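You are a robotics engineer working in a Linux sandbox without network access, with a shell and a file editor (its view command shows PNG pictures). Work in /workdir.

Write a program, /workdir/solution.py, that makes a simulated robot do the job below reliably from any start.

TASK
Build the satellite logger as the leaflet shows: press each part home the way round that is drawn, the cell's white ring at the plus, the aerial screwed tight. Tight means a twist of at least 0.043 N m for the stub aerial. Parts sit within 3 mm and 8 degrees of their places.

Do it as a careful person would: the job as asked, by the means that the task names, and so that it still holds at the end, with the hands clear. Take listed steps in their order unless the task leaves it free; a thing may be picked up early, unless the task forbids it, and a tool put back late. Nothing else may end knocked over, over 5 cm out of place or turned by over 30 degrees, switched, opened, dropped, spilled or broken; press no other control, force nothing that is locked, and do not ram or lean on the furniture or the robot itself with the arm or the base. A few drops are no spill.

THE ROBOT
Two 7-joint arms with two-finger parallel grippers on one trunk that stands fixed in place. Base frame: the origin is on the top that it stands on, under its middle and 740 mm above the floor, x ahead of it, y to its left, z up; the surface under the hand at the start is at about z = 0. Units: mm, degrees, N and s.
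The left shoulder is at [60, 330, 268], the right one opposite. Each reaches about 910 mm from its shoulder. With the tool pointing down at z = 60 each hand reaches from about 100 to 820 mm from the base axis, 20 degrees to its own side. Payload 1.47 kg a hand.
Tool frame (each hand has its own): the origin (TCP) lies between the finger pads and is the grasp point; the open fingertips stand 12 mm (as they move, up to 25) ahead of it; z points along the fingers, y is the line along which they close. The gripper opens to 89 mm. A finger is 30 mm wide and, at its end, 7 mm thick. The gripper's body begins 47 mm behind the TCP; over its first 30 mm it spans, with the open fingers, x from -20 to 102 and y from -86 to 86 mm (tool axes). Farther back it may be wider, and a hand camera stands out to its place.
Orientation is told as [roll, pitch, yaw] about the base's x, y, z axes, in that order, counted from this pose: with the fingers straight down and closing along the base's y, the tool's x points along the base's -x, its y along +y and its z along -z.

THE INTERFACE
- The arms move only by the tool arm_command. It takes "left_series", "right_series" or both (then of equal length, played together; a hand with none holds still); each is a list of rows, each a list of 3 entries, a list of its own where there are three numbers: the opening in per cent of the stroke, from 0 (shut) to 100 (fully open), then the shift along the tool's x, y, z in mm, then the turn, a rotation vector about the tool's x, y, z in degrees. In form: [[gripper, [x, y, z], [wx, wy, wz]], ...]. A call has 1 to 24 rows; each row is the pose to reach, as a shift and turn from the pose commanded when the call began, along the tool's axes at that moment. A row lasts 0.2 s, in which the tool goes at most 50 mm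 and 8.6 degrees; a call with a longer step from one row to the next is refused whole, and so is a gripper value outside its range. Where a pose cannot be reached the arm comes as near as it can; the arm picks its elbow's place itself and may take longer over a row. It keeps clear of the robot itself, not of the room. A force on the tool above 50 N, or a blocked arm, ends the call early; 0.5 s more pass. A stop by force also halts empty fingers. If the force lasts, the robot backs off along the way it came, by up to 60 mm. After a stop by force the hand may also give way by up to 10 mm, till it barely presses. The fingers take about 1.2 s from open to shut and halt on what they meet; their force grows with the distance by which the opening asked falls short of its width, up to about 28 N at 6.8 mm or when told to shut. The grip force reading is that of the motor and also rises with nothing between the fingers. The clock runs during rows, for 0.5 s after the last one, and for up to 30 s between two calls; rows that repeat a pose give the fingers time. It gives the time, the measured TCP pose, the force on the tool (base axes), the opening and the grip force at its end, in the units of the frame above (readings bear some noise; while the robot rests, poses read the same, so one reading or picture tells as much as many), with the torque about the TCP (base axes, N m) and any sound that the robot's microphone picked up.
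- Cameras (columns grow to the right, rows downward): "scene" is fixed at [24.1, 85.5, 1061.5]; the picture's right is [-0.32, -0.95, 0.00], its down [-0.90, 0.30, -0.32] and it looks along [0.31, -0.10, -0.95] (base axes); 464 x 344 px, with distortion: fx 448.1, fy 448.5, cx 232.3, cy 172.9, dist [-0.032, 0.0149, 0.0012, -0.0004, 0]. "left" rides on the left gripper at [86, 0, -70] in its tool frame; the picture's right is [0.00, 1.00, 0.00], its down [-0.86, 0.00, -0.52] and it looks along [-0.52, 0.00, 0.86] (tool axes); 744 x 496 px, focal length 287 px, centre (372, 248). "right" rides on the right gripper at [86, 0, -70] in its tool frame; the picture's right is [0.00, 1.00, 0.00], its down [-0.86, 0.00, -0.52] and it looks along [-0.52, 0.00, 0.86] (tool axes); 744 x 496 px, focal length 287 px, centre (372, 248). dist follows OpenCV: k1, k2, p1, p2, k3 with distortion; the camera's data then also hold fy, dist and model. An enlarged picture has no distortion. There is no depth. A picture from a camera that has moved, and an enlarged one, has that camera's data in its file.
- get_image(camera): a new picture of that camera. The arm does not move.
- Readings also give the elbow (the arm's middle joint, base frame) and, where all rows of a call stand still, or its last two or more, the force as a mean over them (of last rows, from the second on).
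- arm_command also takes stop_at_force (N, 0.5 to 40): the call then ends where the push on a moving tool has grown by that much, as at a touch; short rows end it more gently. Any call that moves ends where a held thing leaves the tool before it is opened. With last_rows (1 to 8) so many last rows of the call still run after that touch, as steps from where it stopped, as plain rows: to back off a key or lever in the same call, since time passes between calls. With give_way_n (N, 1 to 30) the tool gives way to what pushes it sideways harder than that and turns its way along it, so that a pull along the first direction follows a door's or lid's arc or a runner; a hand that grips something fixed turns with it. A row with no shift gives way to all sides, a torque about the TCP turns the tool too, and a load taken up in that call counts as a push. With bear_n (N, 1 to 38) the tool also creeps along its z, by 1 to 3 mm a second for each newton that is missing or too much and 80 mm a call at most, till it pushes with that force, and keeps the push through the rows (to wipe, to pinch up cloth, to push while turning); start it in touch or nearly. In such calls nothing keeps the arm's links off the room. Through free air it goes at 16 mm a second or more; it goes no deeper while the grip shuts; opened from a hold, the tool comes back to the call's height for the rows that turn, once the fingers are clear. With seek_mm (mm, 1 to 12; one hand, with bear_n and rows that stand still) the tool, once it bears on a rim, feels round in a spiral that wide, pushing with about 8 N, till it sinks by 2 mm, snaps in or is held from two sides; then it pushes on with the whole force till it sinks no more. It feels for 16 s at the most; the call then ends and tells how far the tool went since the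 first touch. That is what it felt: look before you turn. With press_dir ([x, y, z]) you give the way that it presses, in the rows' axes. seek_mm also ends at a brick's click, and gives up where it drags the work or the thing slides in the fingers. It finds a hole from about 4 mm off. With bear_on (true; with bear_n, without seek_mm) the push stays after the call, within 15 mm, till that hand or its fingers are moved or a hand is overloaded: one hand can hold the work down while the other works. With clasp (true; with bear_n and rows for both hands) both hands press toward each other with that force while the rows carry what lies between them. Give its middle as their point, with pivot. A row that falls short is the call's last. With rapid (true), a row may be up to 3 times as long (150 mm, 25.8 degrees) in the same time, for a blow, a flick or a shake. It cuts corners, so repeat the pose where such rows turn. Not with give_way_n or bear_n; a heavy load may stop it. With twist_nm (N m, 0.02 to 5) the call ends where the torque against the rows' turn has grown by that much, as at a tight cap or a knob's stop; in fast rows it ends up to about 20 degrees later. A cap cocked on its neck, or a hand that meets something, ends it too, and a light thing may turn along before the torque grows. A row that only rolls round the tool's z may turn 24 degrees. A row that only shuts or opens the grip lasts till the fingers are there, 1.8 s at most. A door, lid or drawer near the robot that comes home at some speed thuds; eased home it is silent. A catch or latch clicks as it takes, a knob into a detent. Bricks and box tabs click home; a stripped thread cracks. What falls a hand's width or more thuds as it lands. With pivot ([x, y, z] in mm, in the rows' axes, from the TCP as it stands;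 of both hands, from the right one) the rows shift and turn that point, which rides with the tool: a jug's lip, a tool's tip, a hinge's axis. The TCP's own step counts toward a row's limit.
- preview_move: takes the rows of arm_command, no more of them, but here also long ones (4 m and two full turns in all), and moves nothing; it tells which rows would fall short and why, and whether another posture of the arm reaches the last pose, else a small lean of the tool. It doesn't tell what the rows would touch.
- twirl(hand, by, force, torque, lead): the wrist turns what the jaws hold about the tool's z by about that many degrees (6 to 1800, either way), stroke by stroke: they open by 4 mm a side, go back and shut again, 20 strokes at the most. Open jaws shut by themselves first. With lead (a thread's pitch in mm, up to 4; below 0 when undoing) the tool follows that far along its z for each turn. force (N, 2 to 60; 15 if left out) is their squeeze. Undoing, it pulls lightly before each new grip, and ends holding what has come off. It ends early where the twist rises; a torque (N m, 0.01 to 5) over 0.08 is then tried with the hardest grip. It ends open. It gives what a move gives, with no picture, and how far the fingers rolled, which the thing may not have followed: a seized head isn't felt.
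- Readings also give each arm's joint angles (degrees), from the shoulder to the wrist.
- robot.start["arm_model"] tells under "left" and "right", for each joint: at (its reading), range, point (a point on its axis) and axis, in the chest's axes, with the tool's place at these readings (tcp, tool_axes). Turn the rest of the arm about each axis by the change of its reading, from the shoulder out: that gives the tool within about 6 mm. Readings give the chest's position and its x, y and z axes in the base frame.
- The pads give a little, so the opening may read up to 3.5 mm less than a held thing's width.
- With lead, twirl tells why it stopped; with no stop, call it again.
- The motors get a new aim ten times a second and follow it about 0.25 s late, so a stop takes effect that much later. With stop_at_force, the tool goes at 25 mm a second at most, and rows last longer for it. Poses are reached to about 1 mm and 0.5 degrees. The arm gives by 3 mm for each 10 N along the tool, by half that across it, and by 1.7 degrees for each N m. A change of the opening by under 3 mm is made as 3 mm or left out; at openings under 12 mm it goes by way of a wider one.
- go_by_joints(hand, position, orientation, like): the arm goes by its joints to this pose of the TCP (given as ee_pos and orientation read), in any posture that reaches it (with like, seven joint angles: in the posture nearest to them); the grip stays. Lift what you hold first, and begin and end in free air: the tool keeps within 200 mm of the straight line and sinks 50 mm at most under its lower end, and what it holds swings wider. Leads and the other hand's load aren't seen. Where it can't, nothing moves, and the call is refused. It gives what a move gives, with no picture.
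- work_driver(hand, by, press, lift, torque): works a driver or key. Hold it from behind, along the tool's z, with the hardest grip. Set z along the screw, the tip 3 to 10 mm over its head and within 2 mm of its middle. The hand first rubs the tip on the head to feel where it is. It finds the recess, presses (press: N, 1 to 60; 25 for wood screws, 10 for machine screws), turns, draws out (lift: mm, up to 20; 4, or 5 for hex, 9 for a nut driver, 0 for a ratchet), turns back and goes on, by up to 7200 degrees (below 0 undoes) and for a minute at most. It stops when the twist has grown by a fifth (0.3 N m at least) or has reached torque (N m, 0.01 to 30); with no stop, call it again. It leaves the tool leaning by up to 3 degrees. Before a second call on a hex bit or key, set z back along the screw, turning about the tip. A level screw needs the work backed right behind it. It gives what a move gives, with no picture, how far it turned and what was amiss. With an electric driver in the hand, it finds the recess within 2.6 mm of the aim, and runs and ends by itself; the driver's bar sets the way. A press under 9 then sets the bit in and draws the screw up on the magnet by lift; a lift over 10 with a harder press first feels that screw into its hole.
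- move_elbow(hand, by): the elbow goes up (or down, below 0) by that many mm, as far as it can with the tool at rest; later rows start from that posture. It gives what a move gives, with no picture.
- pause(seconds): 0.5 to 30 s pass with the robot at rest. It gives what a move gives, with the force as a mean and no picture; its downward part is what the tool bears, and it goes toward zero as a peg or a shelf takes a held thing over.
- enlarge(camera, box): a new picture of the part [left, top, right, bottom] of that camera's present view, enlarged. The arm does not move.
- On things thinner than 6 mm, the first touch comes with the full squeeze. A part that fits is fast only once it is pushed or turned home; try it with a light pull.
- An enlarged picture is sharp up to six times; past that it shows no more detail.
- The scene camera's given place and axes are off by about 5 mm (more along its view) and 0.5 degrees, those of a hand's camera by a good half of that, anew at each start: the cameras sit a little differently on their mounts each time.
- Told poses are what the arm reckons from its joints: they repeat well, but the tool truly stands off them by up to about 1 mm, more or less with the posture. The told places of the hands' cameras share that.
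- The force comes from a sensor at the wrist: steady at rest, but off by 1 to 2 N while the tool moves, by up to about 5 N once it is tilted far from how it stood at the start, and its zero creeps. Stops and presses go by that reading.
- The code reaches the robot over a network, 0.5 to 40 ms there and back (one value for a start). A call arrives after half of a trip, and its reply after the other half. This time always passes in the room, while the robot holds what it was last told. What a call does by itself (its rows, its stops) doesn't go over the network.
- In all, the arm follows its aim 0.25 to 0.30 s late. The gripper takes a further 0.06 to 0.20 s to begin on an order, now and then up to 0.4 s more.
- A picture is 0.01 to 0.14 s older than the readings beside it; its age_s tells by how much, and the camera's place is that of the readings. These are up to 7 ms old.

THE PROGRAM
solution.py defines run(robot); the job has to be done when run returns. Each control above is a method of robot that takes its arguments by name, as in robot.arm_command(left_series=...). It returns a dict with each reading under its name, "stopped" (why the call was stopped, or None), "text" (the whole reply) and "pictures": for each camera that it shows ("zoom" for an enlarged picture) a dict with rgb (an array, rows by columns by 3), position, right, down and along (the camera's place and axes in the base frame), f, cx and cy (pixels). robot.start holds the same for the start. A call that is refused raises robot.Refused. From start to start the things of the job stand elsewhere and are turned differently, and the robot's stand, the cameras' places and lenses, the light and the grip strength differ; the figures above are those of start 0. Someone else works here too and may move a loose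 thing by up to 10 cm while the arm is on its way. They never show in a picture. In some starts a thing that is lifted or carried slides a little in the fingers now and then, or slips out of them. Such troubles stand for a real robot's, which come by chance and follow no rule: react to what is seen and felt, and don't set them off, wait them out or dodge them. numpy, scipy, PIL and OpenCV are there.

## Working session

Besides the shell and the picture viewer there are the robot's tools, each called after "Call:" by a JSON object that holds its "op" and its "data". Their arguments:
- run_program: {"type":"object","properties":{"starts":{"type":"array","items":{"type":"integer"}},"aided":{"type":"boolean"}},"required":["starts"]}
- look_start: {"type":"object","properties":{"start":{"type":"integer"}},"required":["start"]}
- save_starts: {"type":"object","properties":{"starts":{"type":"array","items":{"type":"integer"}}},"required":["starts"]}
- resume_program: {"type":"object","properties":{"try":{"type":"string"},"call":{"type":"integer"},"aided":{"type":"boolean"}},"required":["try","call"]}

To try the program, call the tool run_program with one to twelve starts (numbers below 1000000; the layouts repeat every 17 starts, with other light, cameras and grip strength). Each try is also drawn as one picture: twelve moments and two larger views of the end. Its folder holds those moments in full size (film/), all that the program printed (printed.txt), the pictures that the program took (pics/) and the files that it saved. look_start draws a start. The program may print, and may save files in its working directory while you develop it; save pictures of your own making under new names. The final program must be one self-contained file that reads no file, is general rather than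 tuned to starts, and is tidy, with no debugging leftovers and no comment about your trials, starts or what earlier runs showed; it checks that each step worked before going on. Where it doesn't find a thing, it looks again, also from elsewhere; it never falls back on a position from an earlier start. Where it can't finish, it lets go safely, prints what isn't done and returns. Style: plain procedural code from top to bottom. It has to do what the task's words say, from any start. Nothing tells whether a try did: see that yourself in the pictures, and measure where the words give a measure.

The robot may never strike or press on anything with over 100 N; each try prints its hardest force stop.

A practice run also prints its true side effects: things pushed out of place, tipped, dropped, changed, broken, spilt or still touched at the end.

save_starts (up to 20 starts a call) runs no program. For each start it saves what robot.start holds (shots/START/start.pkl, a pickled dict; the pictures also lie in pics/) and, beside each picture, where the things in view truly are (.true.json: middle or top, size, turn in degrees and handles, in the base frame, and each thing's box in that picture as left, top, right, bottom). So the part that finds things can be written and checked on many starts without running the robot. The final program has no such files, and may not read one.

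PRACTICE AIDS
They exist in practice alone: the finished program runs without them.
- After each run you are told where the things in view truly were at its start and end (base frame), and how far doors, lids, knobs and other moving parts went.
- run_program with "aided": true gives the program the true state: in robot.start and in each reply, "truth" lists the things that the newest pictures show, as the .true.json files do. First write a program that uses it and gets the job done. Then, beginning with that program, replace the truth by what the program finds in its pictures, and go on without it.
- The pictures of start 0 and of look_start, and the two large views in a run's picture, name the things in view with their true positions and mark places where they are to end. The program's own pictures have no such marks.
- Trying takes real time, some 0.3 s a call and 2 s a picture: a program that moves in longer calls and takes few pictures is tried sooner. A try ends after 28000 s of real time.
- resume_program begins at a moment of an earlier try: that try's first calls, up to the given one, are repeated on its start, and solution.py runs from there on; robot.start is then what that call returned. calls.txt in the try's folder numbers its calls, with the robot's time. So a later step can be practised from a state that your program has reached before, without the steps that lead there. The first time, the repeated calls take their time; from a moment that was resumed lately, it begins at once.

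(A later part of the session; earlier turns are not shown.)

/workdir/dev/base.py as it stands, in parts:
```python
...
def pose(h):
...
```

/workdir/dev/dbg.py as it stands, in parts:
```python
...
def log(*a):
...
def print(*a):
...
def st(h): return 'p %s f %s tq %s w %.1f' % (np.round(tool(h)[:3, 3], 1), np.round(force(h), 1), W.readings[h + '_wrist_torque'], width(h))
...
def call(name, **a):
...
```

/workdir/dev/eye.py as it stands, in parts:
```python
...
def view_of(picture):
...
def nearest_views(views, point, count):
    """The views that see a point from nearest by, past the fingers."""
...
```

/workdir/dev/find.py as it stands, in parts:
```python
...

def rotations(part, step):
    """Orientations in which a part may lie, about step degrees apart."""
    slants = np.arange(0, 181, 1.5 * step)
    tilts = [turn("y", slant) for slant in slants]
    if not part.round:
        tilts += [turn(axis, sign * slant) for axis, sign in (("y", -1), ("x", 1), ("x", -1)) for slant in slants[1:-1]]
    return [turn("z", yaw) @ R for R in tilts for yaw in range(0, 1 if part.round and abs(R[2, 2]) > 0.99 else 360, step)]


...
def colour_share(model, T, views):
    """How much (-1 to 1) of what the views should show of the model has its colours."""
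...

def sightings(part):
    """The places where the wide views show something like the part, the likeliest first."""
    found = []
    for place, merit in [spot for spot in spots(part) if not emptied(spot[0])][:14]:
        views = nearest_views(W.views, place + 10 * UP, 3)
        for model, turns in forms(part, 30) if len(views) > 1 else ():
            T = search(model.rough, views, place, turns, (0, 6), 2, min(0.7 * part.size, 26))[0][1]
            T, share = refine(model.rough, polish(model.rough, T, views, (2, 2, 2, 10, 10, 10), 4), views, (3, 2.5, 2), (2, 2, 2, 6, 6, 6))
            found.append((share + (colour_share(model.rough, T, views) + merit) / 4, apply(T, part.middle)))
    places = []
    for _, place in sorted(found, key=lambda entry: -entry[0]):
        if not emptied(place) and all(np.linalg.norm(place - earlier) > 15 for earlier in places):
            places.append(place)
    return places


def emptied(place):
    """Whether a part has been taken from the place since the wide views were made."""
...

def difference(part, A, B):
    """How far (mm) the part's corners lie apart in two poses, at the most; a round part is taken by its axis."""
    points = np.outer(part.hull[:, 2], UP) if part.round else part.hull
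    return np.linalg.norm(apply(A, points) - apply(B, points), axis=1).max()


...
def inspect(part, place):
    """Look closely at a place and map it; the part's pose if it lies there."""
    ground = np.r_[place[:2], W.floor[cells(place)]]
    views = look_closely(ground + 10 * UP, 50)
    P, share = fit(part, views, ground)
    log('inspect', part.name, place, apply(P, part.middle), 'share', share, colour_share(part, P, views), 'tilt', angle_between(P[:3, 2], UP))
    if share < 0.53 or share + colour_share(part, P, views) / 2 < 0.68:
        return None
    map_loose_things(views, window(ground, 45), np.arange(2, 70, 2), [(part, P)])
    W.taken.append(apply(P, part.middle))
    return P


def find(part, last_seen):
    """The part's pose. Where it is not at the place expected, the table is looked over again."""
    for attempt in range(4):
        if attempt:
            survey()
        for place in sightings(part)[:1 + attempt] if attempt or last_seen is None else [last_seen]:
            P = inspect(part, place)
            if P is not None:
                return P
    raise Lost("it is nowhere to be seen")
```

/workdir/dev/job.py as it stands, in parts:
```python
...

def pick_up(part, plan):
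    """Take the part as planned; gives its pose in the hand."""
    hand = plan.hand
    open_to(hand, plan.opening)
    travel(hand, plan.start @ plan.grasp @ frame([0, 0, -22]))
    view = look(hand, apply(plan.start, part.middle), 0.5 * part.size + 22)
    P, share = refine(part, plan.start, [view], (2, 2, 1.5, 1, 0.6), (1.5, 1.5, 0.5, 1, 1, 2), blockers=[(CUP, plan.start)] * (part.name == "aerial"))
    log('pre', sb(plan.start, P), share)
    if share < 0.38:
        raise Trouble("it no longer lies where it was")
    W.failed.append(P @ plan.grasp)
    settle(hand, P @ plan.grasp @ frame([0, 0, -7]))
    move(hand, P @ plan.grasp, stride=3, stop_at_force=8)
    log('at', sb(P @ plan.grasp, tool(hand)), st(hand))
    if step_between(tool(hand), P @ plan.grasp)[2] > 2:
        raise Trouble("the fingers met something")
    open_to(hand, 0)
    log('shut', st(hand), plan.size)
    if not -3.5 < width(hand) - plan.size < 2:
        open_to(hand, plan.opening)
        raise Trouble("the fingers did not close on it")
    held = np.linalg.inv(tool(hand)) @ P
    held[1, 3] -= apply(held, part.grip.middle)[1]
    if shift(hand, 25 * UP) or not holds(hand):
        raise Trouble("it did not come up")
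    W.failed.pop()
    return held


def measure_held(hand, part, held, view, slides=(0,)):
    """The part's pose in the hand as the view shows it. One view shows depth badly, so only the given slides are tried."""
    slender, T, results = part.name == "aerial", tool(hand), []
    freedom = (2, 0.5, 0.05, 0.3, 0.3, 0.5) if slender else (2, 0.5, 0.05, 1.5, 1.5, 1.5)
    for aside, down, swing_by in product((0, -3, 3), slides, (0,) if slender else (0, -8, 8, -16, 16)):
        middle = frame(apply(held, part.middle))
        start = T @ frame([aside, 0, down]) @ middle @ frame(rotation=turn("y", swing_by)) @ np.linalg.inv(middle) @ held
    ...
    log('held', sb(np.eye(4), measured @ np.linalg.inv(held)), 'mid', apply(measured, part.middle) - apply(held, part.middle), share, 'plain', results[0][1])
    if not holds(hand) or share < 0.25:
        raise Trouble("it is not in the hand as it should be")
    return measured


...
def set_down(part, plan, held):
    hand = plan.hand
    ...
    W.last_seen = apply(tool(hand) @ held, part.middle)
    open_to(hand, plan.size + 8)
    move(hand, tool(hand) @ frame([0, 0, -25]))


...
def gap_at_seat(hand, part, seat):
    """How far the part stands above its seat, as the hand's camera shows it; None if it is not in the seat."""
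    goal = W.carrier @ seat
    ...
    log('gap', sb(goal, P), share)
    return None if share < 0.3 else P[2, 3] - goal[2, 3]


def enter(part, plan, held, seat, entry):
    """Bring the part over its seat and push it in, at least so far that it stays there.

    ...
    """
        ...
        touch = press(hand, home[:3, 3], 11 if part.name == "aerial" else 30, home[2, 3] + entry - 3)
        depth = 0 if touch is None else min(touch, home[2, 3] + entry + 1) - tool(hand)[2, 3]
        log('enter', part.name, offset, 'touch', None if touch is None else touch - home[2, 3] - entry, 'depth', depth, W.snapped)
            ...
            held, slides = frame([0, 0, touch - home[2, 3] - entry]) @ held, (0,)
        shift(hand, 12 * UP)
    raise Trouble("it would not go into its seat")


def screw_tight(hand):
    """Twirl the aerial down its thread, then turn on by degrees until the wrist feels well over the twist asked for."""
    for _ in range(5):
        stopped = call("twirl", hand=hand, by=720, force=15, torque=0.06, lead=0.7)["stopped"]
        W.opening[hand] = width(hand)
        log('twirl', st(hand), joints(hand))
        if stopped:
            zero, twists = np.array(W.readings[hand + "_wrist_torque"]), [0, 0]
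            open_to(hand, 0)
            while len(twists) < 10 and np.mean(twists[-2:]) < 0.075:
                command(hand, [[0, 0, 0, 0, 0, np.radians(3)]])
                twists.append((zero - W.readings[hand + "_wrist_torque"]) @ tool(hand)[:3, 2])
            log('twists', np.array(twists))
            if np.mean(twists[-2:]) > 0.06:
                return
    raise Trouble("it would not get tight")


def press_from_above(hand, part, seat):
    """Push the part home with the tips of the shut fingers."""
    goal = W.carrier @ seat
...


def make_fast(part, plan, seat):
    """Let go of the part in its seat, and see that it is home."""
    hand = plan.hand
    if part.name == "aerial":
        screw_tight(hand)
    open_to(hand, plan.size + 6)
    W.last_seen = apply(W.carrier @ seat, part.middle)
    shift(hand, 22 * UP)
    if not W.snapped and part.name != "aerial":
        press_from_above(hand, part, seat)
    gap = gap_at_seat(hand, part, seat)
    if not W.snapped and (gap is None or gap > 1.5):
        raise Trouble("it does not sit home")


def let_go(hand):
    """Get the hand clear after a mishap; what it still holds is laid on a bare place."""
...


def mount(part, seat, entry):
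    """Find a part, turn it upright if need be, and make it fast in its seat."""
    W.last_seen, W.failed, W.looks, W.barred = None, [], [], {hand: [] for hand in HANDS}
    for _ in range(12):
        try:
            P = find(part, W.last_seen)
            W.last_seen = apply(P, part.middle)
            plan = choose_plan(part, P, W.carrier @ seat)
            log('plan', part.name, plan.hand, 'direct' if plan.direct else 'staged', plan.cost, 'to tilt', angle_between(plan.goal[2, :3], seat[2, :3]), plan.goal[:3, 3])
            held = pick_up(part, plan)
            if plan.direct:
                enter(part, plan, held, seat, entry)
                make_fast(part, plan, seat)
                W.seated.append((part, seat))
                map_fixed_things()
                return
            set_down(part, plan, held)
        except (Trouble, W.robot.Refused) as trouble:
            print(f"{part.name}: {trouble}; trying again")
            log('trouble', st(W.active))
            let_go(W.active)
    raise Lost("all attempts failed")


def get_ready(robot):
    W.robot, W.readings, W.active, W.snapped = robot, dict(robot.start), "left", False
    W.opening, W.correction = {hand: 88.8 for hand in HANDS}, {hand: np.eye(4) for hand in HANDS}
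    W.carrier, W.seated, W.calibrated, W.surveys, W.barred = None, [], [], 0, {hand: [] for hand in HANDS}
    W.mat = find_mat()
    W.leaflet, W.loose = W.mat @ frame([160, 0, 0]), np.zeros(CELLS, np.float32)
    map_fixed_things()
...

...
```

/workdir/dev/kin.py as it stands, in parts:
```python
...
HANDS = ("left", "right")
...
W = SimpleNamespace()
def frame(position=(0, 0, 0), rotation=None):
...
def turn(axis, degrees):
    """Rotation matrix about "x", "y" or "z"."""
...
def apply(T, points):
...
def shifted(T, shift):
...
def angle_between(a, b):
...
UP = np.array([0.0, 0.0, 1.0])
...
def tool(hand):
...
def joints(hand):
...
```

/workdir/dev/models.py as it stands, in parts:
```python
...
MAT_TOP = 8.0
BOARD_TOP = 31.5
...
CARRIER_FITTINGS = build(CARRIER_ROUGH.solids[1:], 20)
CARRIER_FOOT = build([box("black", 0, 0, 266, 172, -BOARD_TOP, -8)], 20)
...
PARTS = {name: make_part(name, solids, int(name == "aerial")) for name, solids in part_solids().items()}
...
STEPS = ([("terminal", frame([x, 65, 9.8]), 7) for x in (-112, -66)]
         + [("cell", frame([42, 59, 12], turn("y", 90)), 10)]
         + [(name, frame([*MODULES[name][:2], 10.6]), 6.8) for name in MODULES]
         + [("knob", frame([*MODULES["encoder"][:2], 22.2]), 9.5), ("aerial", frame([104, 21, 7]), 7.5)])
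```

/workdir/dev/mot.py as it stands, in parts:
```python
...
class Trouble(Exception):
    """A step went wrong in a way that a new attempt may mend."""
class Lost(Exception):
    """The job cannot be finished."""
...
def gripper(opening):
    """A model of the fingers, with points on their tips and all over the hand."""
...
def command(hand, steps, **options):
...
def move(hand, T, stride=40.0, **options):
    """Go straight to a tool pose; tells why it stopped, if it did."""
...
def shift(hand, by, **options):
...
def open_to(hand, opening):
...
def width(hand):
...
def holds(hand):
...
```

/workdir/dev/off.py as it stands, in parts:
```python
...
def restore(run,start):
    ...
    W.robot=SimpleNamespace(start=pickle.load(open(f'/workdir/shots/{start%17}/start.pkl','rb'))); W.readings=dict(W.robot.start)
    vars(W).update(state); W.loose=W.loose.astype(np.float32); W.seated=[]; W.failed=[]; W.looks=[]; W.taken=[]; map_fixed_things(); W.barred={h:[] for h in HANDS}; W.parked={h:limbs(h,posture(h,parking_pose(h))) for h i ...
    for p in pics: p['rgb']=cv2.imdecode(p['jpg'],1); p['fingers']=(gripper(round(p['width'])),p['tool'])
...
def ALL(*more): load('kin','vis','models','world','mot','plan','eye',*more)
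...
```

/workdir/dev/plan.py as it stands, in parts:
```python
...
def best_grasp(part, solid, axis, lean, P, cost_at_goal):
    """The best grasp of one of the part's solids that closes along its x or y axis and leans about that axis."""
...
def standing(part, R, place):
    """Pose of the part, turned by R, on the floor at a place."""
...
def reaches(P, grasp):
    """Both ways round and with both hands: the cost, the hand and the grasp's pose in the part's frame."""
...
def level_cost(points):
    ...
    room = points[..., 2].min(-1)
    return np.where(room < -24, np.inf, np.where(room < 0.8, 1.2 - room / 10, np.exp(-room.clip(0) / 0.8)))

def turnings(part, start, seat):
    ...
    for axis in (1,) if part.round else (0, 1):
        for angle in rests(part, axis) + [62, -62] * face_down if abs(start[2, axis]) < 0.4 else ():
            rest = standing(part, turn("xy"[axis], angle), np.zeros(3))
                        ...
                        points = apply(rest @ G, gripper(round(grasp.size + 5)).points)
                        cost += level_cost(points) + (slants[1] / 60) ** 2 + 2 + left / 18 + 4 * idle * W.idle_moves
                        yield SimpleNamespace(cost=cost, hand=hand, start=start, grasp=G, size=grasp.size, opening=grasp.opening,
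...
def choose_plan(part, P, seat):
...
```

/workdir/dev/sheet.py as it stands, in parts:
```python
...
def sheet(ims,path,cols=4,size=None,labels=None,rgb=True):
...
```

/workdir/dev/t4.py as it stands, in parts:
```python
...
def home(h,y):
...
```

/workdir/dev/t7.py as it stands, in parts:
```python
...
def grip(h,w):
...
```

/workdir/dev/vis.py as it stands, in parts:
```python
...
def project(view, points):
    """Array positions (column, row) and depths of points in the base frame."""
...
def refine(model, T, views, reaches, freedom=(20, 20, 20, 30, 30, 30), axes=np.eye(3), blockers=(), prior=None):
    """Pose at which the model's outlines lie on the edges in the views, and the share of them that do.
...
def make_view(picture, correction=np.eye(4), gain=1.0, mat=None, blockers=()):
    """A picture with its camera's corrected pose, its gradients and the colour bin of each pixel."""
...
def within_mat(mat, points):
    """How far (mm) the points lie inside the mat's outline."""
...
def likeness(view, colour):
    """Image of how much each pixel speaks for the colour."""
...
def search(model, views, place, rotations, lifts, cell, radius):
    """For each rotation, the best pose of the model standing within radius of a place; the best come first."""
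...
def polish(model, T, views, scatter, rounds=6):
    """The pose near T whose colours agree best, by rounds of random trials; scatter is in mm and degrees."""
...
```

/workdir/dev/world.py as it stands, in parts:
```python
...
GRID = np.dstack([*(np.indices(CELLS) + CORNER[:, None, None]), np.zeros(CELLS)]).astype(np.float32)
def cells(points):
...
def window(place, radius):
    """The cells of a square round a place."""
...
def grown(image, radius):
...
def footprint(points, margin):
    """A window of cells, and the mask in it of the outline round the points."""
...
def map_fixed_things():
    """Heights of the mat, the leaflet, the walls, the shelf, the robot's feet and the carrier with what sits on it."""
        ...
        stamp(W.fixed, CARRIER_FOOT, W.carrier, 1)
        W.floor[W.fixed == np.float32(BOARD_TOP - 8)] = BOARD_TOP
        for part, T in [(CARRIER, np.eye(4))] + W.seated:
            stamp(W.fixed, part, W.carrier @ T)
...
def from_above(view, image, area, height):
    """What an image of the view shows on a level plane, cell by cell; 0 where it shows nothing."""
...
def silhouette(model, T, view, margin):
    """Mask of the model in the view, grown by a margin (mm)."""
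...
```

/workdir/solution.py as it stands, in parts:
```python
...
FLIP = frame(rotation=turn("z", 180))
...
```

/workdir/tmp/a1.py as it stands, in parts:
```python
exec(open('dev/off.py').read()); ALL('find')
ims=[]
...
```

```bash
cd /workdir && python3 - <<'E'
def sub(path, old, new):
    s=open(path).read(); assert s.count(old)==1,(path,old,s.count(old)); open(path,'w').write(s.replace(old,new))
sub('dev/world.py','''        W.floor[W.fixed == np.float32(BOARD_TOP - 8)] = BOARD_TOP
''','''        area, mask = footprint(apply(W.carrier, CARRIER_FOOT.hull), 1)
        W.floor[area][mask] = BOARD_TOP
''')
s=open('dev/find.py').read()
a=s.index('def cue'); b=s.index('def rotations')
s=s[:a]+'''def over_floor(view, image, area, height):
    """What an image of the view shows at a height above the table, the mat or the carrier, cell by cell."""
    return sum((W.floor[area] == level) * from_above(view, image, area, level + height) for level in (0, MAT_TOP, BOARD_TOP))


def cue(part, view, area):
    """Map of how much the view stands out in the part's colours; for the knob, of its dark top in a bright ring."""
    contrast = ((cv2.absdiff(view.balanced, cv2.medianBlur(view.balanced, 55)).max(-1) - np.float32(15)) / 25).clip(0, 1)
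    for model, T in [(CARRIER_FITTINGS, np.eye(4))] + W.seated:
        contrast[silhouette(model, W.carrier @ T, view, 1.5)] = 0
    colours = set(part.colours) - {"black", "glass", "olive", "metal", "gold"} or {"black"}
    found = over_floor(view, contrast * np.max([likeness(view, colour) for colour in colours], axis=0).clip(0.25), area, 7)
    if part.name == "knob":
        grey = over_floor(view, view.rgb[..., 1].astype(np.float32), area, 16)
        ring = cv2.circle(np.zeros((15, 15), np.uint8), (7, 7), 7, 1)
        found += grown((cv2.erode(grown(grey, 1), ring) - grown(grey, 3)).clip(0, 30), 4) / 10
    return found


def spots(part):
    """The places where the wide views show most cues of the part, each with its merit, the best first."""
    area, total, weight = window(W.mat[:3, 3], 620), 0, 1e-9
    for view in W.views:
        seen = over_floor(view, 1 - silhouette(*view.blockers[0], view, 3).astype(np.float32), area, 7) > 0.99
        nearness = seen * (400 / np.linalg.norm(GRID[area] - view.pose[:3, 3], axis=-1)) ** 8
        total, weight = total + nearness * cue(part, view, area), weight + nearness
    level = (W.fixed[area] <= MAT_TOP) | (W.floor[area] > MAT_TOP)
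    merit = cv2.GaussianBlur((total / weight * level * (weight > 1e-2)).astype(np.float32), (0, 0), 5)
    peaks = (merit == grown(merit, 12)) & (merit > 0.05) & (GRID[area][..., 0] > 0)
    found = zip(GRID[area][peaks] + W.floor[area][peaks][:, None] * UP, merit[peaks])
    return sorted((spot for spot in found if not emptied(spot[0])), key=lambda spot: -spot[1])


'''+s[b:]
s=s.replace('''def sightings(part):
    """The places where the wide views show something like the part, the likeliest first."""
    found = []
    for place, merit in [spot for spot in spots(part) if not emptied(spot[0])][:14]:
''','''def sightings(part, thorough):
    """The places where the wide views show something like the part, the likeliest first; if thorough, also on the carrier."""
    found, hints = [], spots(part)
    on_table, on_carrier = ([hint for hint in hints if (hint[0][2] > MAT_TOP) == high] for high in (False, True))
    for place, merit in on_table[:14 + 6 * thorough] + on_carrier[:6 * thorough]:
''')
s=s.replace('''        if not emptied(place) and all(np.linalg.norm(place - earlier) > 15 for earlier in places):''','''        if not emptied(place) and not mounted(place) and all(np.linalg.norm(place - earlier) > 15 for earlier in places):''')
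s=s.replace('''def difference(part''','''def mounted(place):
    """Whether the place is the middle of a part that is already in its seat."""
    return any(np.linalg.norm(place - apply(W.carrier @ seat, part.middle)) < 6 for part, seat in W.seated)


def difference(part''')
s=s.replace('''    if share < 0.53 or share + colour_share(part, P, views) / 2 < 0.68:''','''    if share < 0.53 or share + colour_share(part, P, views) / 2 < 0.68 or mounted(apply(P, part.middle)):''')
s=s.replace("sightings(part)[:1 + attempt]","sightings(part, attempt > 0)[:1 + attempt]")
open('dev/find.py','w').write(s)

s=open('dev/job.py').read()
s=s.replace('''def pick_up(part, plan):
    """Take the part as planned; gives its pose in the hand."""''','''def take_hold(part, plan):
    """Shut the fingers on the part as planned; gives its pose in the hand."""''')
s=s.replace('''    W.failed.append(P @ plan.grasp)
''','''    W.failed += [P @ plan.grasp, P @ plan.grasp @ FLIP]
''')
s=s.replace('''    held = np.linalg.inv(tool(hand)) @ P
    held[1, 3] -= apply(held, part.grip.middle)[1]
    if shift(hand, 25 * UP) or not holds(hand):
        raise Trouble("it did not come up")
    W.failed.pop()
    return held
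''','''    del W.failed[-2:]
    held = np.linalg.inv(tool(hand)) @ P
    held[1, 3] -= apply(held, part.grip.middle)[1]
    return held


def lift(hand):
    if shift(hand, 25 * UP, stride=10) or not holds(hand):
        raise Trouble("it did not come up")
''')
s=s.replace('''    if not holds(hand) or share < 0.25:''','''    if not holds(hand) or share < (0.15 if slender else 0.3):''')
s=s.replace('''    open_to(hand, plan.size + 8)
    move(hand, tool(hand) @ frame([0, 0, -25]))
''','''    open_to(hand, 2 * np.abs(apply(held, part.hull)[:, 1]).max() + 8)
    move(hand, tool(hand) @ frame([0, 0, -25]))
''')
a=s.index("        depth = 0 if touch is None"); b=s.index("        shift(hand, 12 * UP)")
s=s[:a]+'''        left, early = tool(hand)[2, 3] - home[2, 3], np.nan if touch is None else touch - home[2, 3] - entry
        log('enter', part.name, offset, 'early', early, 'left', left, W.snapped)
        if W.snapped or left < entry - 3.5 + np.clip(early, 0, 1):
            return
        if early > -2 and left > entry + early - 1:
            held, slides = frame([0, 0, early]) @ held, (0,)
'''+s[b:]
a=s.index('def screw_tight'); b=s.index('def press_from_above')
s=s[:a]+'''def screw_tight(hand):
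    """Twirl the aerial down its thread, then turn on by degrees; tells whether the wrist felt well over the twist asked for."""
    for _ in range(5):
        log('before twirl', joints(hand))
        stopped = call("twirl", hand=hand, by=720, force=15, torque=0.06, lead=0.7)["stopped"]
        W.opening[hand] = width(hand)
        log('twirl', st(hand), joints(hand))
        if stopped:
            zero, twists = np.array(W.readings[hand + "_wrist_torque"]), [0, 0]
            open_to(hand, 0)
            while len(twists) < 10 and np.mean(twists[-2:]) < 0.075:
                command(hand, [[0, 0, 0, 0, 0, np.radians(3)]])
                twists.append((zero - W.readings[hand + "_wrist_torque"]) @ tool(hand)[:3, 2])
            log('twists', np.array(twists))
            if np.mean(twists[-2:]) > 0.06:
                return True
    return False


'''+s[b:]
a=s.index('def make_fast'); b=s.index('def let_go')
s=s[:a]+'''def make_fast(part, plan, seat):
    """Screw the part tight or push it home in its seat, let go of it, and see that it sits there."""
    hand = plan.hand
    fast = screw_tight(hand) if part.name == "aerial" else W.snapped
    open_to(hand, plan.size + 6)
    W.last_seen = apply(W.carrier @ seat, part.middle)
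    shift(hand, 22 * UP)
    if not fast and part.name != "aerial":
        press_from_above(hand, part, seat)
    gap = gap_at_seat(hand, part, seat)
    if not (fast and gap < 2.5 if part.name == "aerial" else W.snapped or gap < 1.2):
        raise Trouble("it does not sit home")


'''+s[b:]
s=s.replace('''as the hand's camera shows it; None if it is not in the seat."""''','''as the hand's camera shows it; infinite if it is not in the seat."""''')
s=s.replace("return None if share < 0.3 else P[2, 3] - goal[2, 3]","return P[2, 3] - goal[2, 3] if share > (0.2 if part.name == \"aerial\" else 0.4) else np.inf")
a=s.index('def mount('); b=s.index('def get_ready')
s=s[:a]+'''def mount(part, seat, entry):
    """Find a part, turn it upright if need be, and make it fast in its seat."""
    W.last_seen, W.failed, W.looks, W.idle_moves, W.barred = None, [], [], 0, {hand: [] for hand in HANDS}
    for _ in range(16):
        try:
            P = find(part, W.last_seen)
            W.last_seen, W.snapped = apply(P, part.middle), False
            plan = choose_plan(part, P, W.carrier @ seat)
            log('plan', part.name, plan.hand, 'direct' if plan.direct else 'staged', plan.cost, 'to tilt', angle_between(plan.goal[2, :3], seat[2, :3]), plan.goal[:3, 3])
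            held = take_hold(part, plan)
            if not plan.direct:
                lift(plan.hand)
                set_down(part, plan, held)
                W.idle_moves = (W.idle_moves + 1) * plan.idle
                continue
            if difference(part, P, shifted(W.carrier @ seat, 1.5 * UP)) > 3.5:
                lift(plan.hand)
                enter(part, plan, held, seat, entry)
            make_fast(part, plan, seat)
            W.seated.append((part, seat))
            map_fixed_things()
            return
        except (Trouble, W.robot.Refused) as trouble:
            print(f"{part.name}: {trouble}; trying again")
            log('trouble', st(W.active))
            let_go(W.active)
    raise Lost("all attempts failed")


'''+s[b:]
open('dev/job.py','w').write(s)
sub('dev/off.py',"W.failed=[]; W.looks=[]; W.taken=[];","W.failed=[]; W.looks=[]; W.taken=[]; W.idle_moves=0;")
E
cat > tmp/a2.py <<'E'
exec(open('dev/off.py').read()); ALL('find')
pics=restore('031',18)
W.loose[:]=0
for name,seat,_ in STEPS[1:]:
    part=PARTS[name]; seat=W.carrier@seat
    for R in ([turn('x',180)] if name not in ('cell','aerial','encoder') else [])+[turn('y',90)]*(name in('knob','aerial','terminal'))+[turn('x',119)]*(name=='encoder'):
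        P=standing(part,turn('z',30)@R,np.array([404,-175,8.]))
        out=[]
        for W.idle_moves in (0,1):
            t=time.time()
            try: p=choose_plan(part,P,seat)
            except Trouble: out.append('none'); continue
            low=apply(p.goal,part.hull)[:,2].min()-W.floor[cells(p.goal[:3,3])]
            out.append(f"cost {p.cost:.1f} to {angle_between(p.goal[2,:3],seat[2,:3]):.0f} slant {angle_between((P@p.grasp)[:3,2],-UP):.0f} size {p.size:.1f} lift {low:.1f} {time.time()-t:.1f}s")
        print(name,round(angle_between(R[2],UP)),out)
E
python3 tmp/a2.py
```

```text
terminal 180 ['cost 13.9 to 180 slant 0 size 12.8 lift 0.0 2.0s', 'cost 15.2 to 90 slant 65 size 16.9 lift 5.9 1.6s']Traceback (most recent call last):
  File "/workdir/tmp/a2.py", line 11, in <module>
    try: p=choose_plan(part,P,seat)
           ~~~~~~~~~~~^^^^^^^^^^^^^
  File "<string>", line 169, in choose_plan
  File "<string>", line 153, in staged_plans
  File "<string>", line 125, in turnings
TypeError: can't multiply sequence by non-int of type 'numpy.bool'
```

```bash
cd /workdir && sed -i 's/rests(part, axis) + \[62, -62\] \* face_down if/rests(part, axis) + ([62, -62] if face_down else []) if/' dev/plan.py && python3 tmp/a2.py
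```

```text
terminal 180 ['cost 13.9 to 180 slant 0 size 12.8 lift 0.0 2.1s', 'cost 15.2 to 90 slant 65 size 16.9 lift 5.9 1.6s']
terminal 90 ['cost 5.9 to 0 slant 30 size 12.8 lift 0.0 0.7s', 'cost 5.9 to 0 slant 30 size 12.8 lift 0.0 0.7s']
receiver 180 ['cost 13.6 to 180 slant 0 size 5.2 lift -0.0 2.0s', 'cost 17.6 to 180 slant 0 size 5.2 lift -0.0 1.6s']
controller 180 ['cost 14.4 to 180 slant 0 size 40.0 lift 0.0 1.8s', 'cost 18.4 to 180 slant 0 size 40.0 lift 0.0 1.6s']
radio 180 ['cost 13.6 to 180 slant 0 size 22.2 lift -0.0 2.1s', 'cost 17.6 to 180 slant 0 size 22.2 lift -0.0 1.8s']
sensor 180 ['cost 16.1 to 180 slant 0 size 12.0 lift 0.0 1.8s', 'cost 20.1 to 180 slant 0 size 12.0 lift 0.0 1.7s']
display 180 ['cost 16.0 to 180 slant 0 size 24.7 lift 0.0 1.7s', 'cost 20.0 to 180 slant 0 size 24.7 lift 0.0 1.8s']
memory 180 ['cost 13.8 to 180 slant 0 size 5.2 lift 0.0 1.8s', 'cost 17.8 to 180 slant 0 size 5.2 lift 0.0 1.7s']
charger 180 ['cost 13.5 to 175 slant 0 size 14.5 lift 0.0 2.1s', 'cost 17.5 to 175 slant 0 size 14.5 lift 0.0 2.1s']
encoder 119 ['cost 7.4 to 52 slant 29 size 22.0 lift 0.0 1.8s', 'cost 7.4 to 52 slant 29 size 22.0 lift 0.0 1.7s']
knob 180 ['cost 12.4 to 90 slant 25 size 15.5 lift 0.0 3.9s', 'cost 12.4 to 90 slant 25 size 15.5 lift 0.0 4.2s']
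knob 90 ['cost 8.1 to 90 slant 0 size 15.5 lift 0.0 1.7s', 'cost 10.0 to 0 slant 55 size 15.5 lift 8.1 1.1s']
aerial 90 ['cost 6.2 to 0 slant 40 size 12.2 lift 0.0 0.8s', 'cost 6.2 to 0 slant 40 size 12.2 lift 0.0 0.8s']
```

```bash
cd /workdir && cat > tmp/a3.py <<'E'
exec(open('dev/off.py').read()); ALL('find')
pics=restore('031',18)
W.loose[:]=0
for name in ('radio','sensor','display','controller'):
  part=PARTS[name]
  P=standing(part,turn('z',30)@turn('x',180),np.array([404,-175,8.]))
  for axis in (0,1):
    for lean in (115,120,125):
        rest=standing(part,turn('xy'[axis],-62),np.zeros(3))
        g=best_grasp(part,part.solids[1],axis,lean,P,lambda pts: 0)
        print(name,axis,lean,[round(angle_between(T[2, :3], turn("xy"[axis], lean) @ UP)) for T in (P, rest)],round(g.cost,1),round(g.size),[round(c,1) for c,_,_ in reaches(P,g)],[round(apply(rest @ G, gripper(round(g.size + 5)).points)[:,2].min()) for G in (g.pose,g.pose@FLIP)])
E
python3 tmp/a3.py
```

```text
radio 0 115 [65, 53] 2.2 5 [] [-10, -28]
radio 0 120 [60, 58] 2.7 5 [] [-17, -45]
radio 0 125 [55, 63] inf 5 [] [-12, -52]
radio 1 115 [65, 53] 1.5 22 [] [-17, -35]
radio 1 120 [60, 58] 1.7 22 [] [-18, -46]
radio 1 125 [55, 63] 1.6 22 [np.float64(3.3)] [-19, -58]
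sensor 0 115 [65, 53] 1.5 12 [] [-17, -35]
sensor 0 120 [60, 58] 1.6 12 [] [-18, -46]
sensor 0 125 [55, 63] 1.6 12 [np.float64(2.8), np.float64(2.9)] [-19, -58]
sensor 1 115 [65, 53] 1.9 5 [] [-18, -35]
sensor 1 120 [60, 58] 2.0 5 [] [-19, -47]
sensor 1 125 [55, 63] 2.1 5 [np.float64(3.8)] [-20, -59]
display 0 115 [65, 53] 1.6 25 [] [-12, -30]
display 0 120 [60, 58] 1.7 25 [] [-13, -41]
display 0 125 [55, 63] 1.6 25 [] [-14, -53]
display 1 115 [65, 53] 2.3 5 [] [-8, -26]
display 1 120 [60, 58] inf 5 [] [-9, -38]
display 1 125 [55, 63] inf 5 [] [-11, -50]
controller 0 115 [65, 53] inf 5 [] [1, -17]
controller 0 120 [60, 58] inf 5 [] [-1, -30]
controller 0 125 [55, 63] inf 5 [] [-3, -42]
controller 1 115 [65, 53] 1.6 40 [] [-17, -35]
controller 1 120 [60, 58] 1.6 40 [] [-18, -47]
controller 1 125 [55, 63] 1.6 40 [np.float64(3.2)] [-19, -59]
```

```bash
cd /workdir && sed -i 's/(\[62, -62\] if face_down else \[\])/([72, -72, 80, -80] if face_down else [])/; s/2 + left \/ 18 + 4 \* idle/2 + left \/ 12 + 5 * idle/; s/room < -24, np.inf/room < -32, np.inf/' dev/plan.py && python3 tmp/a2.py
cat > tmp/a4.py <<'E'
exec(open('dev/off.py').read()); ALL('find')
log=print
pics=restore('026',19)
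W.views=[view_of(p) for p in pics[:8]]
print([p['call'] for p in pics[:10]])
part=PARTS['receiver']; t=time.time()
sp=spots(part); print(time.time()-t)
for k,(p,m) in enumerate(sp[:16]): print(k,p,round(m,2))
print(sightings(part,False)[:3],time.time()-t)
ims=[]
for v in nearest_views(W.views,np.array([179,352,8.]),4):
    c=project(v,np.array([179,352,8.]))[0].astype(int); ims.append(cv2.resize(cv2.getRectSubPix(v.rgb,(100,100),tuple(map(float,c))),(300,300)))
sheet(ims,'tmp/o.png')
E
python3 tmp/a4.py
```

```text
terminal 180 ['cost 17.7 to 90 slant 65 size 16.9 lift 5.9 1.7s', 'cost 17.7 to 90 slant 65 size 16.9 lift 5.9 1.7s']
terminal 90 ['cost 5.9 to 0 slant 30 size 12.8 lift 0.0 0.8s', 'cost 5.9 to 0 slant 30 size 12.8 lift 0.0 0.7s']
receiver 180 ['cost 16.5 to 80 slant 65 size 19.6 lift 3.8 2.3s', 'cost 16.5 to 80 slant 65 size 19.6 lift 3.8 2.0s']
controller 180 ['cost 18.5 to 80 slant 55 size 40.0 lift 14.0 2.0s', 'cost 18.5 to 80 slant 55 size 40.0 lift 14.0 1.8s']
radio 180 ['cost 16.6 to 80 slant 65 size 5.2 lift 1.7 2.2s', 'cost 16.6 to 80 slant 65 size 5.2 lift 1.7 2.3s']
sensor 180 ['cost 17.5 to 80 slant 65 size 12.0 lift 9.8 2.4s', 'cost 17.5 to 80 slant 65 size 12.0 lift 9.8 2.4s']
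display 180 ['cost 16.4 to 80 slant 65 size 24.7 lift 4.0 2.1s', 'cost 16.4 to 80 slant 65 size 24.7 lift 4.0 2.0s']
memory 180 ['cost 16.7 to 80 slant 65 size 17.1 lift 5.8 2.4s', 'cost 16.7 to 80 slant 65 size 17.1 lift 5.8 2.3s']
charger 180 ['cost 17.2 to 80 slant 65 size 14.5 lift 8.7 2.5s', 'cost 17.2 to 80 slant 65 size 14.5 lift 8.7 2.5s']
encoder 119 ['cost 8.9 to 52 slant 29 size 22.0 lift 0.0 1.8s', 'cost 8.9 to 52 slant 29 size 22.0 lift 0.0 1.9s']
knob 180 ['cost 14.9 to 90 slant 25 size 15.5 lift 0.0 4.1s', 'cost 14.9 to 90 slant 25 size 15.5 lift 0.0 4.3s']
knob 90 ['cost 10.0 to 0 slant 55 size 15.5 lift 8.1 1.0s', 'cost 10.0 to 0 slant 55 size 15.5 lift 8.1 1.3s']
aerial 90 ['cost 6.2 to 0 slant 40 size 12.2 lift 0.0 0.9s', 'cost 6.2 to 0 slant 40 size 12.2 lift 0.0 0.9s']
[7, 9, 11, 13, 19, 21, 23, 25, 28, 30]
0.9205195903778076
0 [ 94. 166.   0.] 0.64
1 [194. 369.   0.] 0.54
2 [ 394. -215.    8.] 0.52
3 [374. 302.   8.] 0.5
4 [245. 197.   8.] 0.47
5 [196. 323.   0.] 0.45
6 [270. 199.   8.] 0.45
7 [347. 205.   8.] 0.43
8 [367. 353.   8.] 0.42
9 [265. 258.   8.] 0.41
10 [403.  113.   31.5] 0.41
11 [331. 339.   8.] 0.4
12 [390.  -33.   31.5] 0.39
13 [274.  -48.   31.5] 0.38
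14 [272. 289.   8.] 0.38
15 [530. 212.   0.] 0.37
[array([ 90.96, 168.42,   8.81]), array([257.36, 314.39,  12.49]), array([251.44, 245.26,  19.96])] 7.761343002319336
```

View /workdir/tmp/o.png

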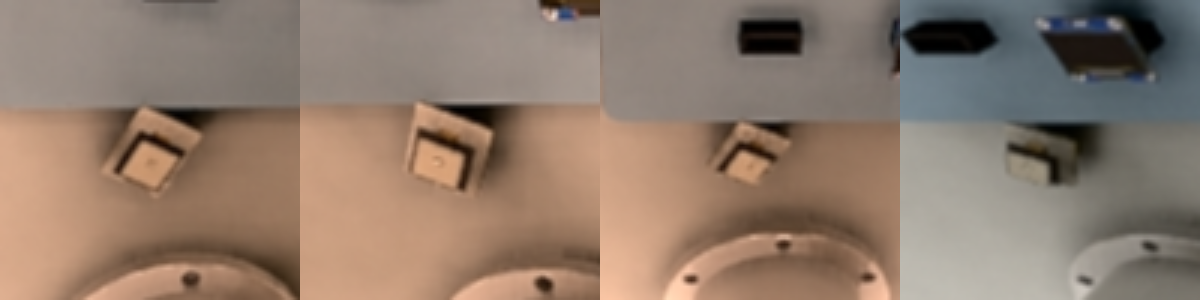

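```bash
cd /workdir && cat > tmp/a4.py <<'E'
exec(open('dev/off.py').read()); ALL('find')
pics=restore('026',19)
W.views=[view_of(p) for p in pics[:8]]
part=PARTS['receiver']; model=part; ims=[]
print(W.gain)
for place in ([194,369,0.],[196,323,0.],[179,352,0.],[94,166,0.]):
    place=np.array(place); views=nearest_views(W.views, place + 10 * UP, 3)
    r=search(model.rough, views, place, rotations(part,30), (0, 6), 2, min(0.7 * part.size, 26))
    for sc,T in r[:3]:
        T, share = refine(model.rough, polish(model.rough, T, views, (2, 2, 2, 10, 10, 10), 4), views, (3, 2.5, 2), (2, 2, 2, 6, 6, 6))
        print(place,round(sc),apply(T,part.middle),round(angle_between(T[:3,2],UP)),round(share,2),round(colour_share(model.rough,T,views),2))
views=nearest_views(W.views,np.array([179,352,8.]),3)
for v in views[:2]:
    c=tuple(map(float,project(v,np.array([179,352,8.]))[0]))
    for im in (v.balanced,)+tuple(((likeness(v,k)+1)*127).astype(np.uint8) for k in ('cream','black','floor')):
        ims.append(cv2.resize(cv2.getRectSubPix(im,(100,100),c),(250,250)))
sheet(ims,'tmp/o.png')
E
python3 tmp/a4.py
```

```text
{'left': array([1.11, 1.17, 1.16]), 'right': array([1.15, 1.16, 1.16])}
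[194. 369.   0.] 517 [226.05 376.39   0.03] 150 0.03 0.75
[194. 369.   0.] 505 [225.88 376.87  -1.65] 150 0.04 0.74
[194. 369.   0.] 501 [229.08 378.16   6.02] 146 0.04 0.74
[196. 323.   0.] 517 [232.28 319.11   7.83] 148 0.1 0.74
[196. 323.   0.] 509 [231.51 315.38   7.65] 149 0.08 0.73
[196. 323.   0.] 497 [228.88 316.07   5.35] 151 0.07 0.72
[179. 352.   0.] 146 [217.51 361.86   1.13] 157 0.06 0.69
[179. 352.   0.] 139 [217.49 363.46   1.46] 154 0.06 0.68
[179. 352.   0.] 134 [181.6  323.42  17.45] 129 0.13 0.26
[ 94. 166.   0.] 3 [ 90.96 168.42   8.81] 163 0.36 0.04
[ 94. 166.   0.] 0 [ 92.25 166.9    8.15] 163 0.36 0.04
[ 94. 166.   0.] -7 [ 90.62 168.23   8.46] 163 0.35 0.04
```

View /workdir/tmp/o.png

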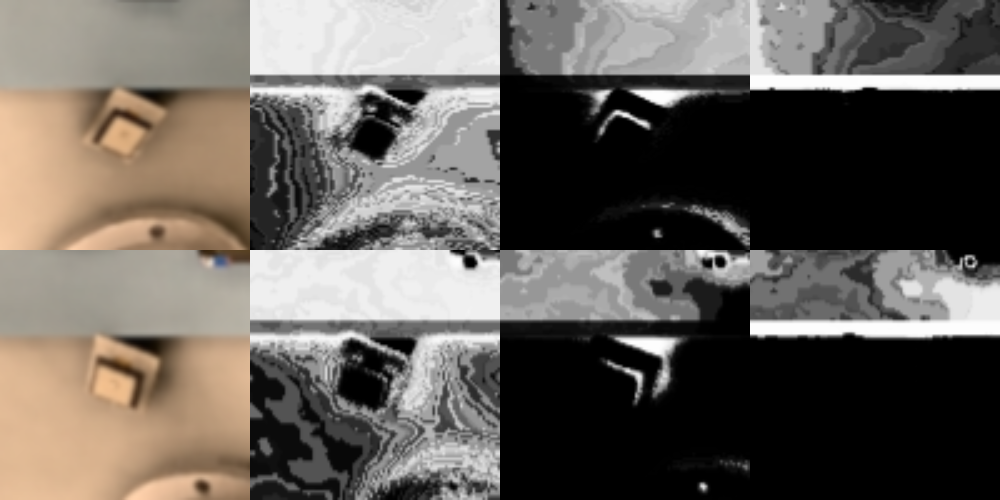

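```bash
cd /workdir && cat > tmp/a5.py <<'E'
exec(open('dev/off.py').read()); ALL('find')
import sys
def ground(p):
    v=make_view(p,W.correction[p['hand']],1.0,W.mat); g=v.bins//43**3
    rows, columns = np.indices(g.shape)
    rays = np.dstack([columns - v.centre[0], rows - v.centre[1], 0 * rows + v.f]) @ v.pose[:3, :3].T
    spots = v.pose[:3, 3] + rays * (v.pose[2, 3] - 4) / np.maximum(-rays[..., 2:], 1)
    ok=(W.fixed[cells(spots)]<=8)&(p['rgb'].max(-1)>60)&(within_mat(W.mat,spots)>-90)
    return [np.median(p['rgb'][ok&(g==k)],axis=0) if (ok&(g==k)).sum()>3000 else None for k in (2,0)]
for run,s in (('026',19),('031',20),('031',17)):
    pics=restore(run,s); print(s,W.gain)
    for p in pics[:8]+pics[14:30:3]: print(' ',p['hand'][0],p['call'],np.round(p['tool'][:3,3]),*ground(p))
pics=restore('026',19); sheet([p['rgb'] for p in pics[:8]],'tmp/o.png',size=(372,248))
E
python3 tmp/a5.py
```

```text
19 {'left': array([1.11, 1.17, 1.16]), 'right': array([1.15, 1.16, 1.16])}
  r 7 [400. -90. 240.] [118. 137. 149.] [137. 134. 125.]
  r 9 [ 400. -340.  240.] [120. 138. 150.] [141. 138. 129.]
  r 11 [ 270. -340.  240.] [121. 140. 152.] [115. 112. 111.]
  r 13 [250. -90. 240.] [122. 141. 153.] [152. 149. 140.]
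  l 19 [400. 149. 240.] [159. 147. 139.] [197. 154. 125.]
  l 21 [399. 401. 240.] [150. 139. 131.] [187. 146. 119.]
  l 23 [270. 400. 240.] [159. 147. 139.] [209. 164. 134.]
  l 25 [250. 150. 240.] [158. 147. 139.] [210. 165. 135.]
  r 45 [361.  60. 148.] [130. 149. 161.] None
  r 54 [357. 176.  59.] [ 80.  95. 102.] None
  r 88 [385. 236. 148.] [122. 141. 152.] None
  l 110 [228.  76.  85.] [166. 154. 146.] [231. 184. 154.]
  r 132 [ 376. -256.  148.] [115. 134. 145.] None
  r 146 [ 364. -104.   52.] [ 92. 109. 119.] None
20 {'left': array([1.24, 1.23, 1.23]), 'right': array([1.25, 1.18, 1.15])}
  r 8 [ 400. -190.  240.] [118. 146. 163.] [131. 137. 131.]
  r 10 [ 400. -439.  240.] [107. 132. 148.] [124. 130. 124.]
  r 12 [ 270. -439.  240.] [106. 132. 148.] [103. 107. 103.]
  r 14 [ 250. -190.  240.] [ 95. 118. 132.] [121. 126. 122.]
  l 20 [400.  50. 240.] [109. 129. 141.] [132. 130. 121.]
  l 22 [400. 299. 241.] [125. 147. 160.] [149. 147. 138.]
  l 24 [270. 300. 240.] [113. 133. 145.] [140. 138. 129.]
  l 26 [250.  51. 240.] [113. 134. 146.] [152. 150. 141.]
  r 46 [ 284. -436.  148.] [ 92. 116. 124.] [92. 96. 93.]
  r 55 [ 217. -471.   56.] [65. 85. 92.] [86. 89. 82.]
  r 87 [ 371. -225.  148.] [ 92. 116. 131.] None
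  r 106 [ 279. -182.   89.] [110. 136. 153.] [150. 156. 151.]
  r 127 [ 428. -255.  148.] [107. 134. 149.] [121. 127. 122.]
  r 147 [ 387. -252.   52.] [ 99. 124. 139.] None
17 {'left': array([1.22, 1.29, 1.39]), 'right': array([1.11, 1.16, 1.24])}
  r 7 [ 399. -180.  240.] [122. 135. 137.] [136. 126. 109.]
  r 9 [ 400. -429.  240.] [125. 137. 140.] [142. 132. 115.]
  r 11 [ 270. -429.  240.] [113. 125. 127.] [116. 107.  91.]
  r 13 [ 250. -180.  240.] [113. 126. 128.] [150. 140. 122.]
  l 19 [400.  60. 240.] [109. 119. 121.] [128. 117. 102.]
  l 21 [400. 310. 240.] [122. 134. 136.] [145. 133. 115.]
  l 23 [270. 310. 240.] [116. 127. 130.] [140. 129. 112.]
  l 25 [250.  60. 240.] [102. 112. 114.] [136. 125. 108.]
  r 44 [ 348. -252.  148.] [119. 132. 134.] [146. 136. 118.]
  r 53 [ 410. -220.   52.] [ 89. 101. 101.] [120. 111.  94.]
  r 64 [ 342. -236.  148.] [136. 151. 153.] [140. 129. 108.]
  r 71 [ 294. -392.  275.] [122. 135. 138.] [119. 110.  94.]
  l 81 [422. 348. 275.] [115. 126. 128.] [138. 127. 111.]
  l 88 [ 277. -190.  148.] [86. 97. 96.] None
```

View /workdir/tmp/o.png

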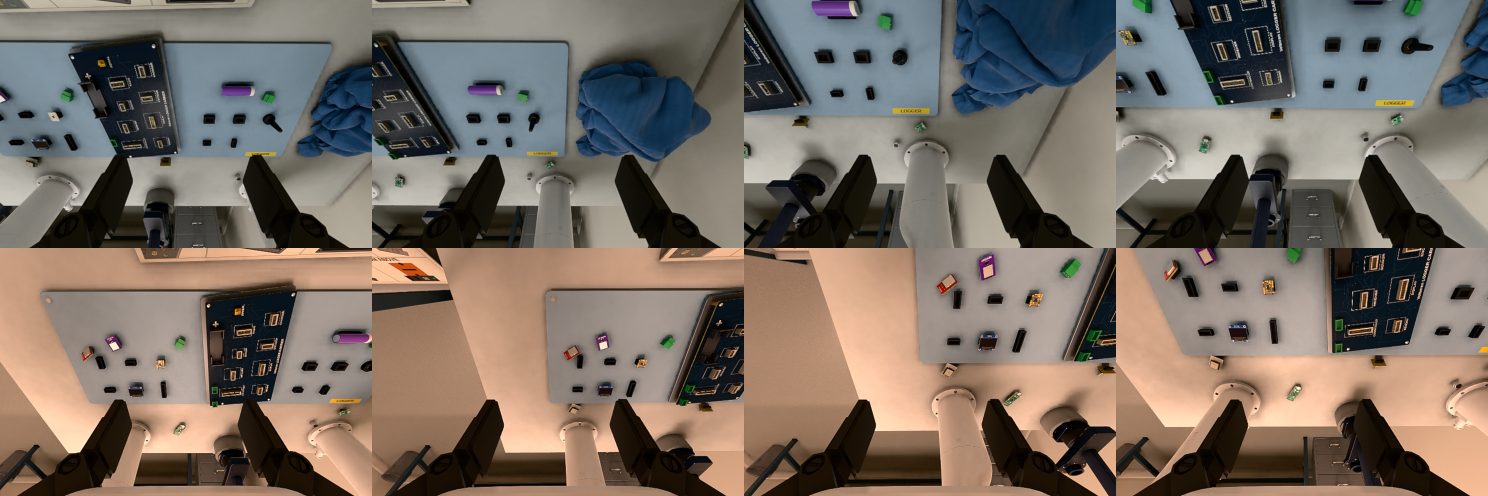

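Call:
{"op": "save_starts", "data": {"starts": [100,101,102,103,104,105,106,107,108,109,110,111,112,113,114,115,116,117,118,119]}}

```text
shots/100: start.pkl, pics/000_scene.true.json, pics/000_right.true.json, pics/000_left.true.json
shots/101: start.pkl, pics/000_scene.true.json, pics/000_right.true.json, pics/000_left.true.json
shots/102: start.pkl, pics/000_scene.true.json, pics/000_right.true.json, pics/000_left.true.json
shots/103: start.pkl, pics/000_scene.true.json, pics/000_right.true.json, pics/000_left.true.json
shots/104: start.pkl, pics/000_scene.true.json, pics/000_right.true.json, pics/000_left.true.json
shots/105: start.pkl, pics/000_scene.true.json, pics/000_right.true.json, pics/000_left.true.json
shots/106: start.pkl, pics/000_scene.true.json, pics/000_right.true.json, pics/000_left.true.json
shots/107: start.pkl, pics/000_scene.true.json, pics/000_right.true.json, pics/000_left.true.json
shots/108: start.pkl, pics/000_scene.true.json, pics/000_right.true.json, pics/000_left.true.json
shots/109: start.pkl, pics/000_scene.true.json, pics/000_right.true.json, pics/000_left.true.json
shots/110: start.pkl, pics/000_scene.true.json, pics/000_right.true.json, pics/000_left.true.json
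shots/111: start.pkl, pics/000_scene.true.json, pics/000_right.true.json, pics/000_left.true.json
shots/112: start.pkl, pics/000_scene.true.json, pics/000_right.true.json, pics/000_left.true.json
shots/113: start.pkl, pics/000_scene.true.json, pics/000_right.true.json, pics/000_left.true.json
shots/114: start.pkl, pics/000_scene.true.json, pics/000_right.true.json, pics/000_left.true.json
shots/115: start.pkl, pics/000_scene.true.json, pics/000_right.true.json, pics/000_left.true.json
shots/116: start.pkl, pics/000_scene.true.json, pics/000_right.true.json, pics/000_left.true.json
shots/117: start.pkl, pics/000_scene.true.json, pics/000_right.true.json, pics/000_left.true.json
shots/118: start.pkl, pics/000_scene.true.json, pics/000_right.true.json, pics/000_left.true.json
shots/119: start.pkl, pics/000_scene.true.json, pics/000_right.true.json, pics/000_left.true.json
```

Call:
{"op": "save_starts", "data": {"starts": [120,121,122,123,124,125,126,127,128,129,130,131,132,133,134,135,136,137,138,139]}}

```text
shots/120: start.pkl, pics/000_scene.true.json, pics/000_right.true.json, pics/000_left.true.json
shots/121: start.pkl, pics/000_scene.true.json, pics/000_right.true.json, pics/000_left.true.json
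shots/122: start.pkl, pics/000_scene.true.json, pics/000_right.true.json, pics/000_left.true.json
shots/123: start.pkl, pics/000_scene.true.json, pics/000_right.true.json, pics/000_left.true.json
shots/124: start.pkl, pics/000_scene.true.json, pics/000_right.true.json, pics/000_left.true.json
shots/125: start.pkl, pics/000_scene.true.json, pics/000_right.true.json, pics/000_left.true.json
shots/126: start.pkl, pics/000_scene.true.json, pics/000_right.true.json, pics/000_left.true.json
shots/127: start.pkl, pics/000_scene.true.json, pics/000_right.true.json, pics/000_left.true.json
shots/128: start.pkl, pics/000_scene.true.json, pics/000_right.true.json, pics/000_left.true.json
shots/129: start.pkl, pics/000_scene.true.json, pics/000_right.true.json, pics/000_left.true.json
shots/130: start.pkl, pics/000_scene.true.json, pics/000_right.true.json, pics/000_left.true.json
shots/131: start.pkl, pics/000_scene.true.json, pics/000_right.true.json, pics/000_left.true.json
shots/132: start.pkl, pics/000_scene.true.json, pics/000_right.true.json, pics/000_left.true.json
shots/133: start.pkl, pics/000_scene.true.json, pics/000_right.true.json, pics/000_left.true.json
shots/134: start.pkl, pics/000_scene.true.json, pics/000_right.true.json, pics/000_left.true.json
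shots/135: start.pkl, pics/000_scene.true.json, pics/000_right.true.json, pics/000_left.true.json
shots/136: start.pkl, pics/000_scene.true.json, pics/000_right.true.json, pics/000_left.true.json
shots/137: start.pkl, pics/000_scene.true.json, pics/000_right.true.json, pics/000_left.true.json
shots/138: start.pkl, pics/000_scene.true.json, pics/000_right.true.json, pics/000_left.true.json
shots/139: start.pkl, pics/000_scene.true.json, pics/000_right.true.json, pics/000_left.true.json
```

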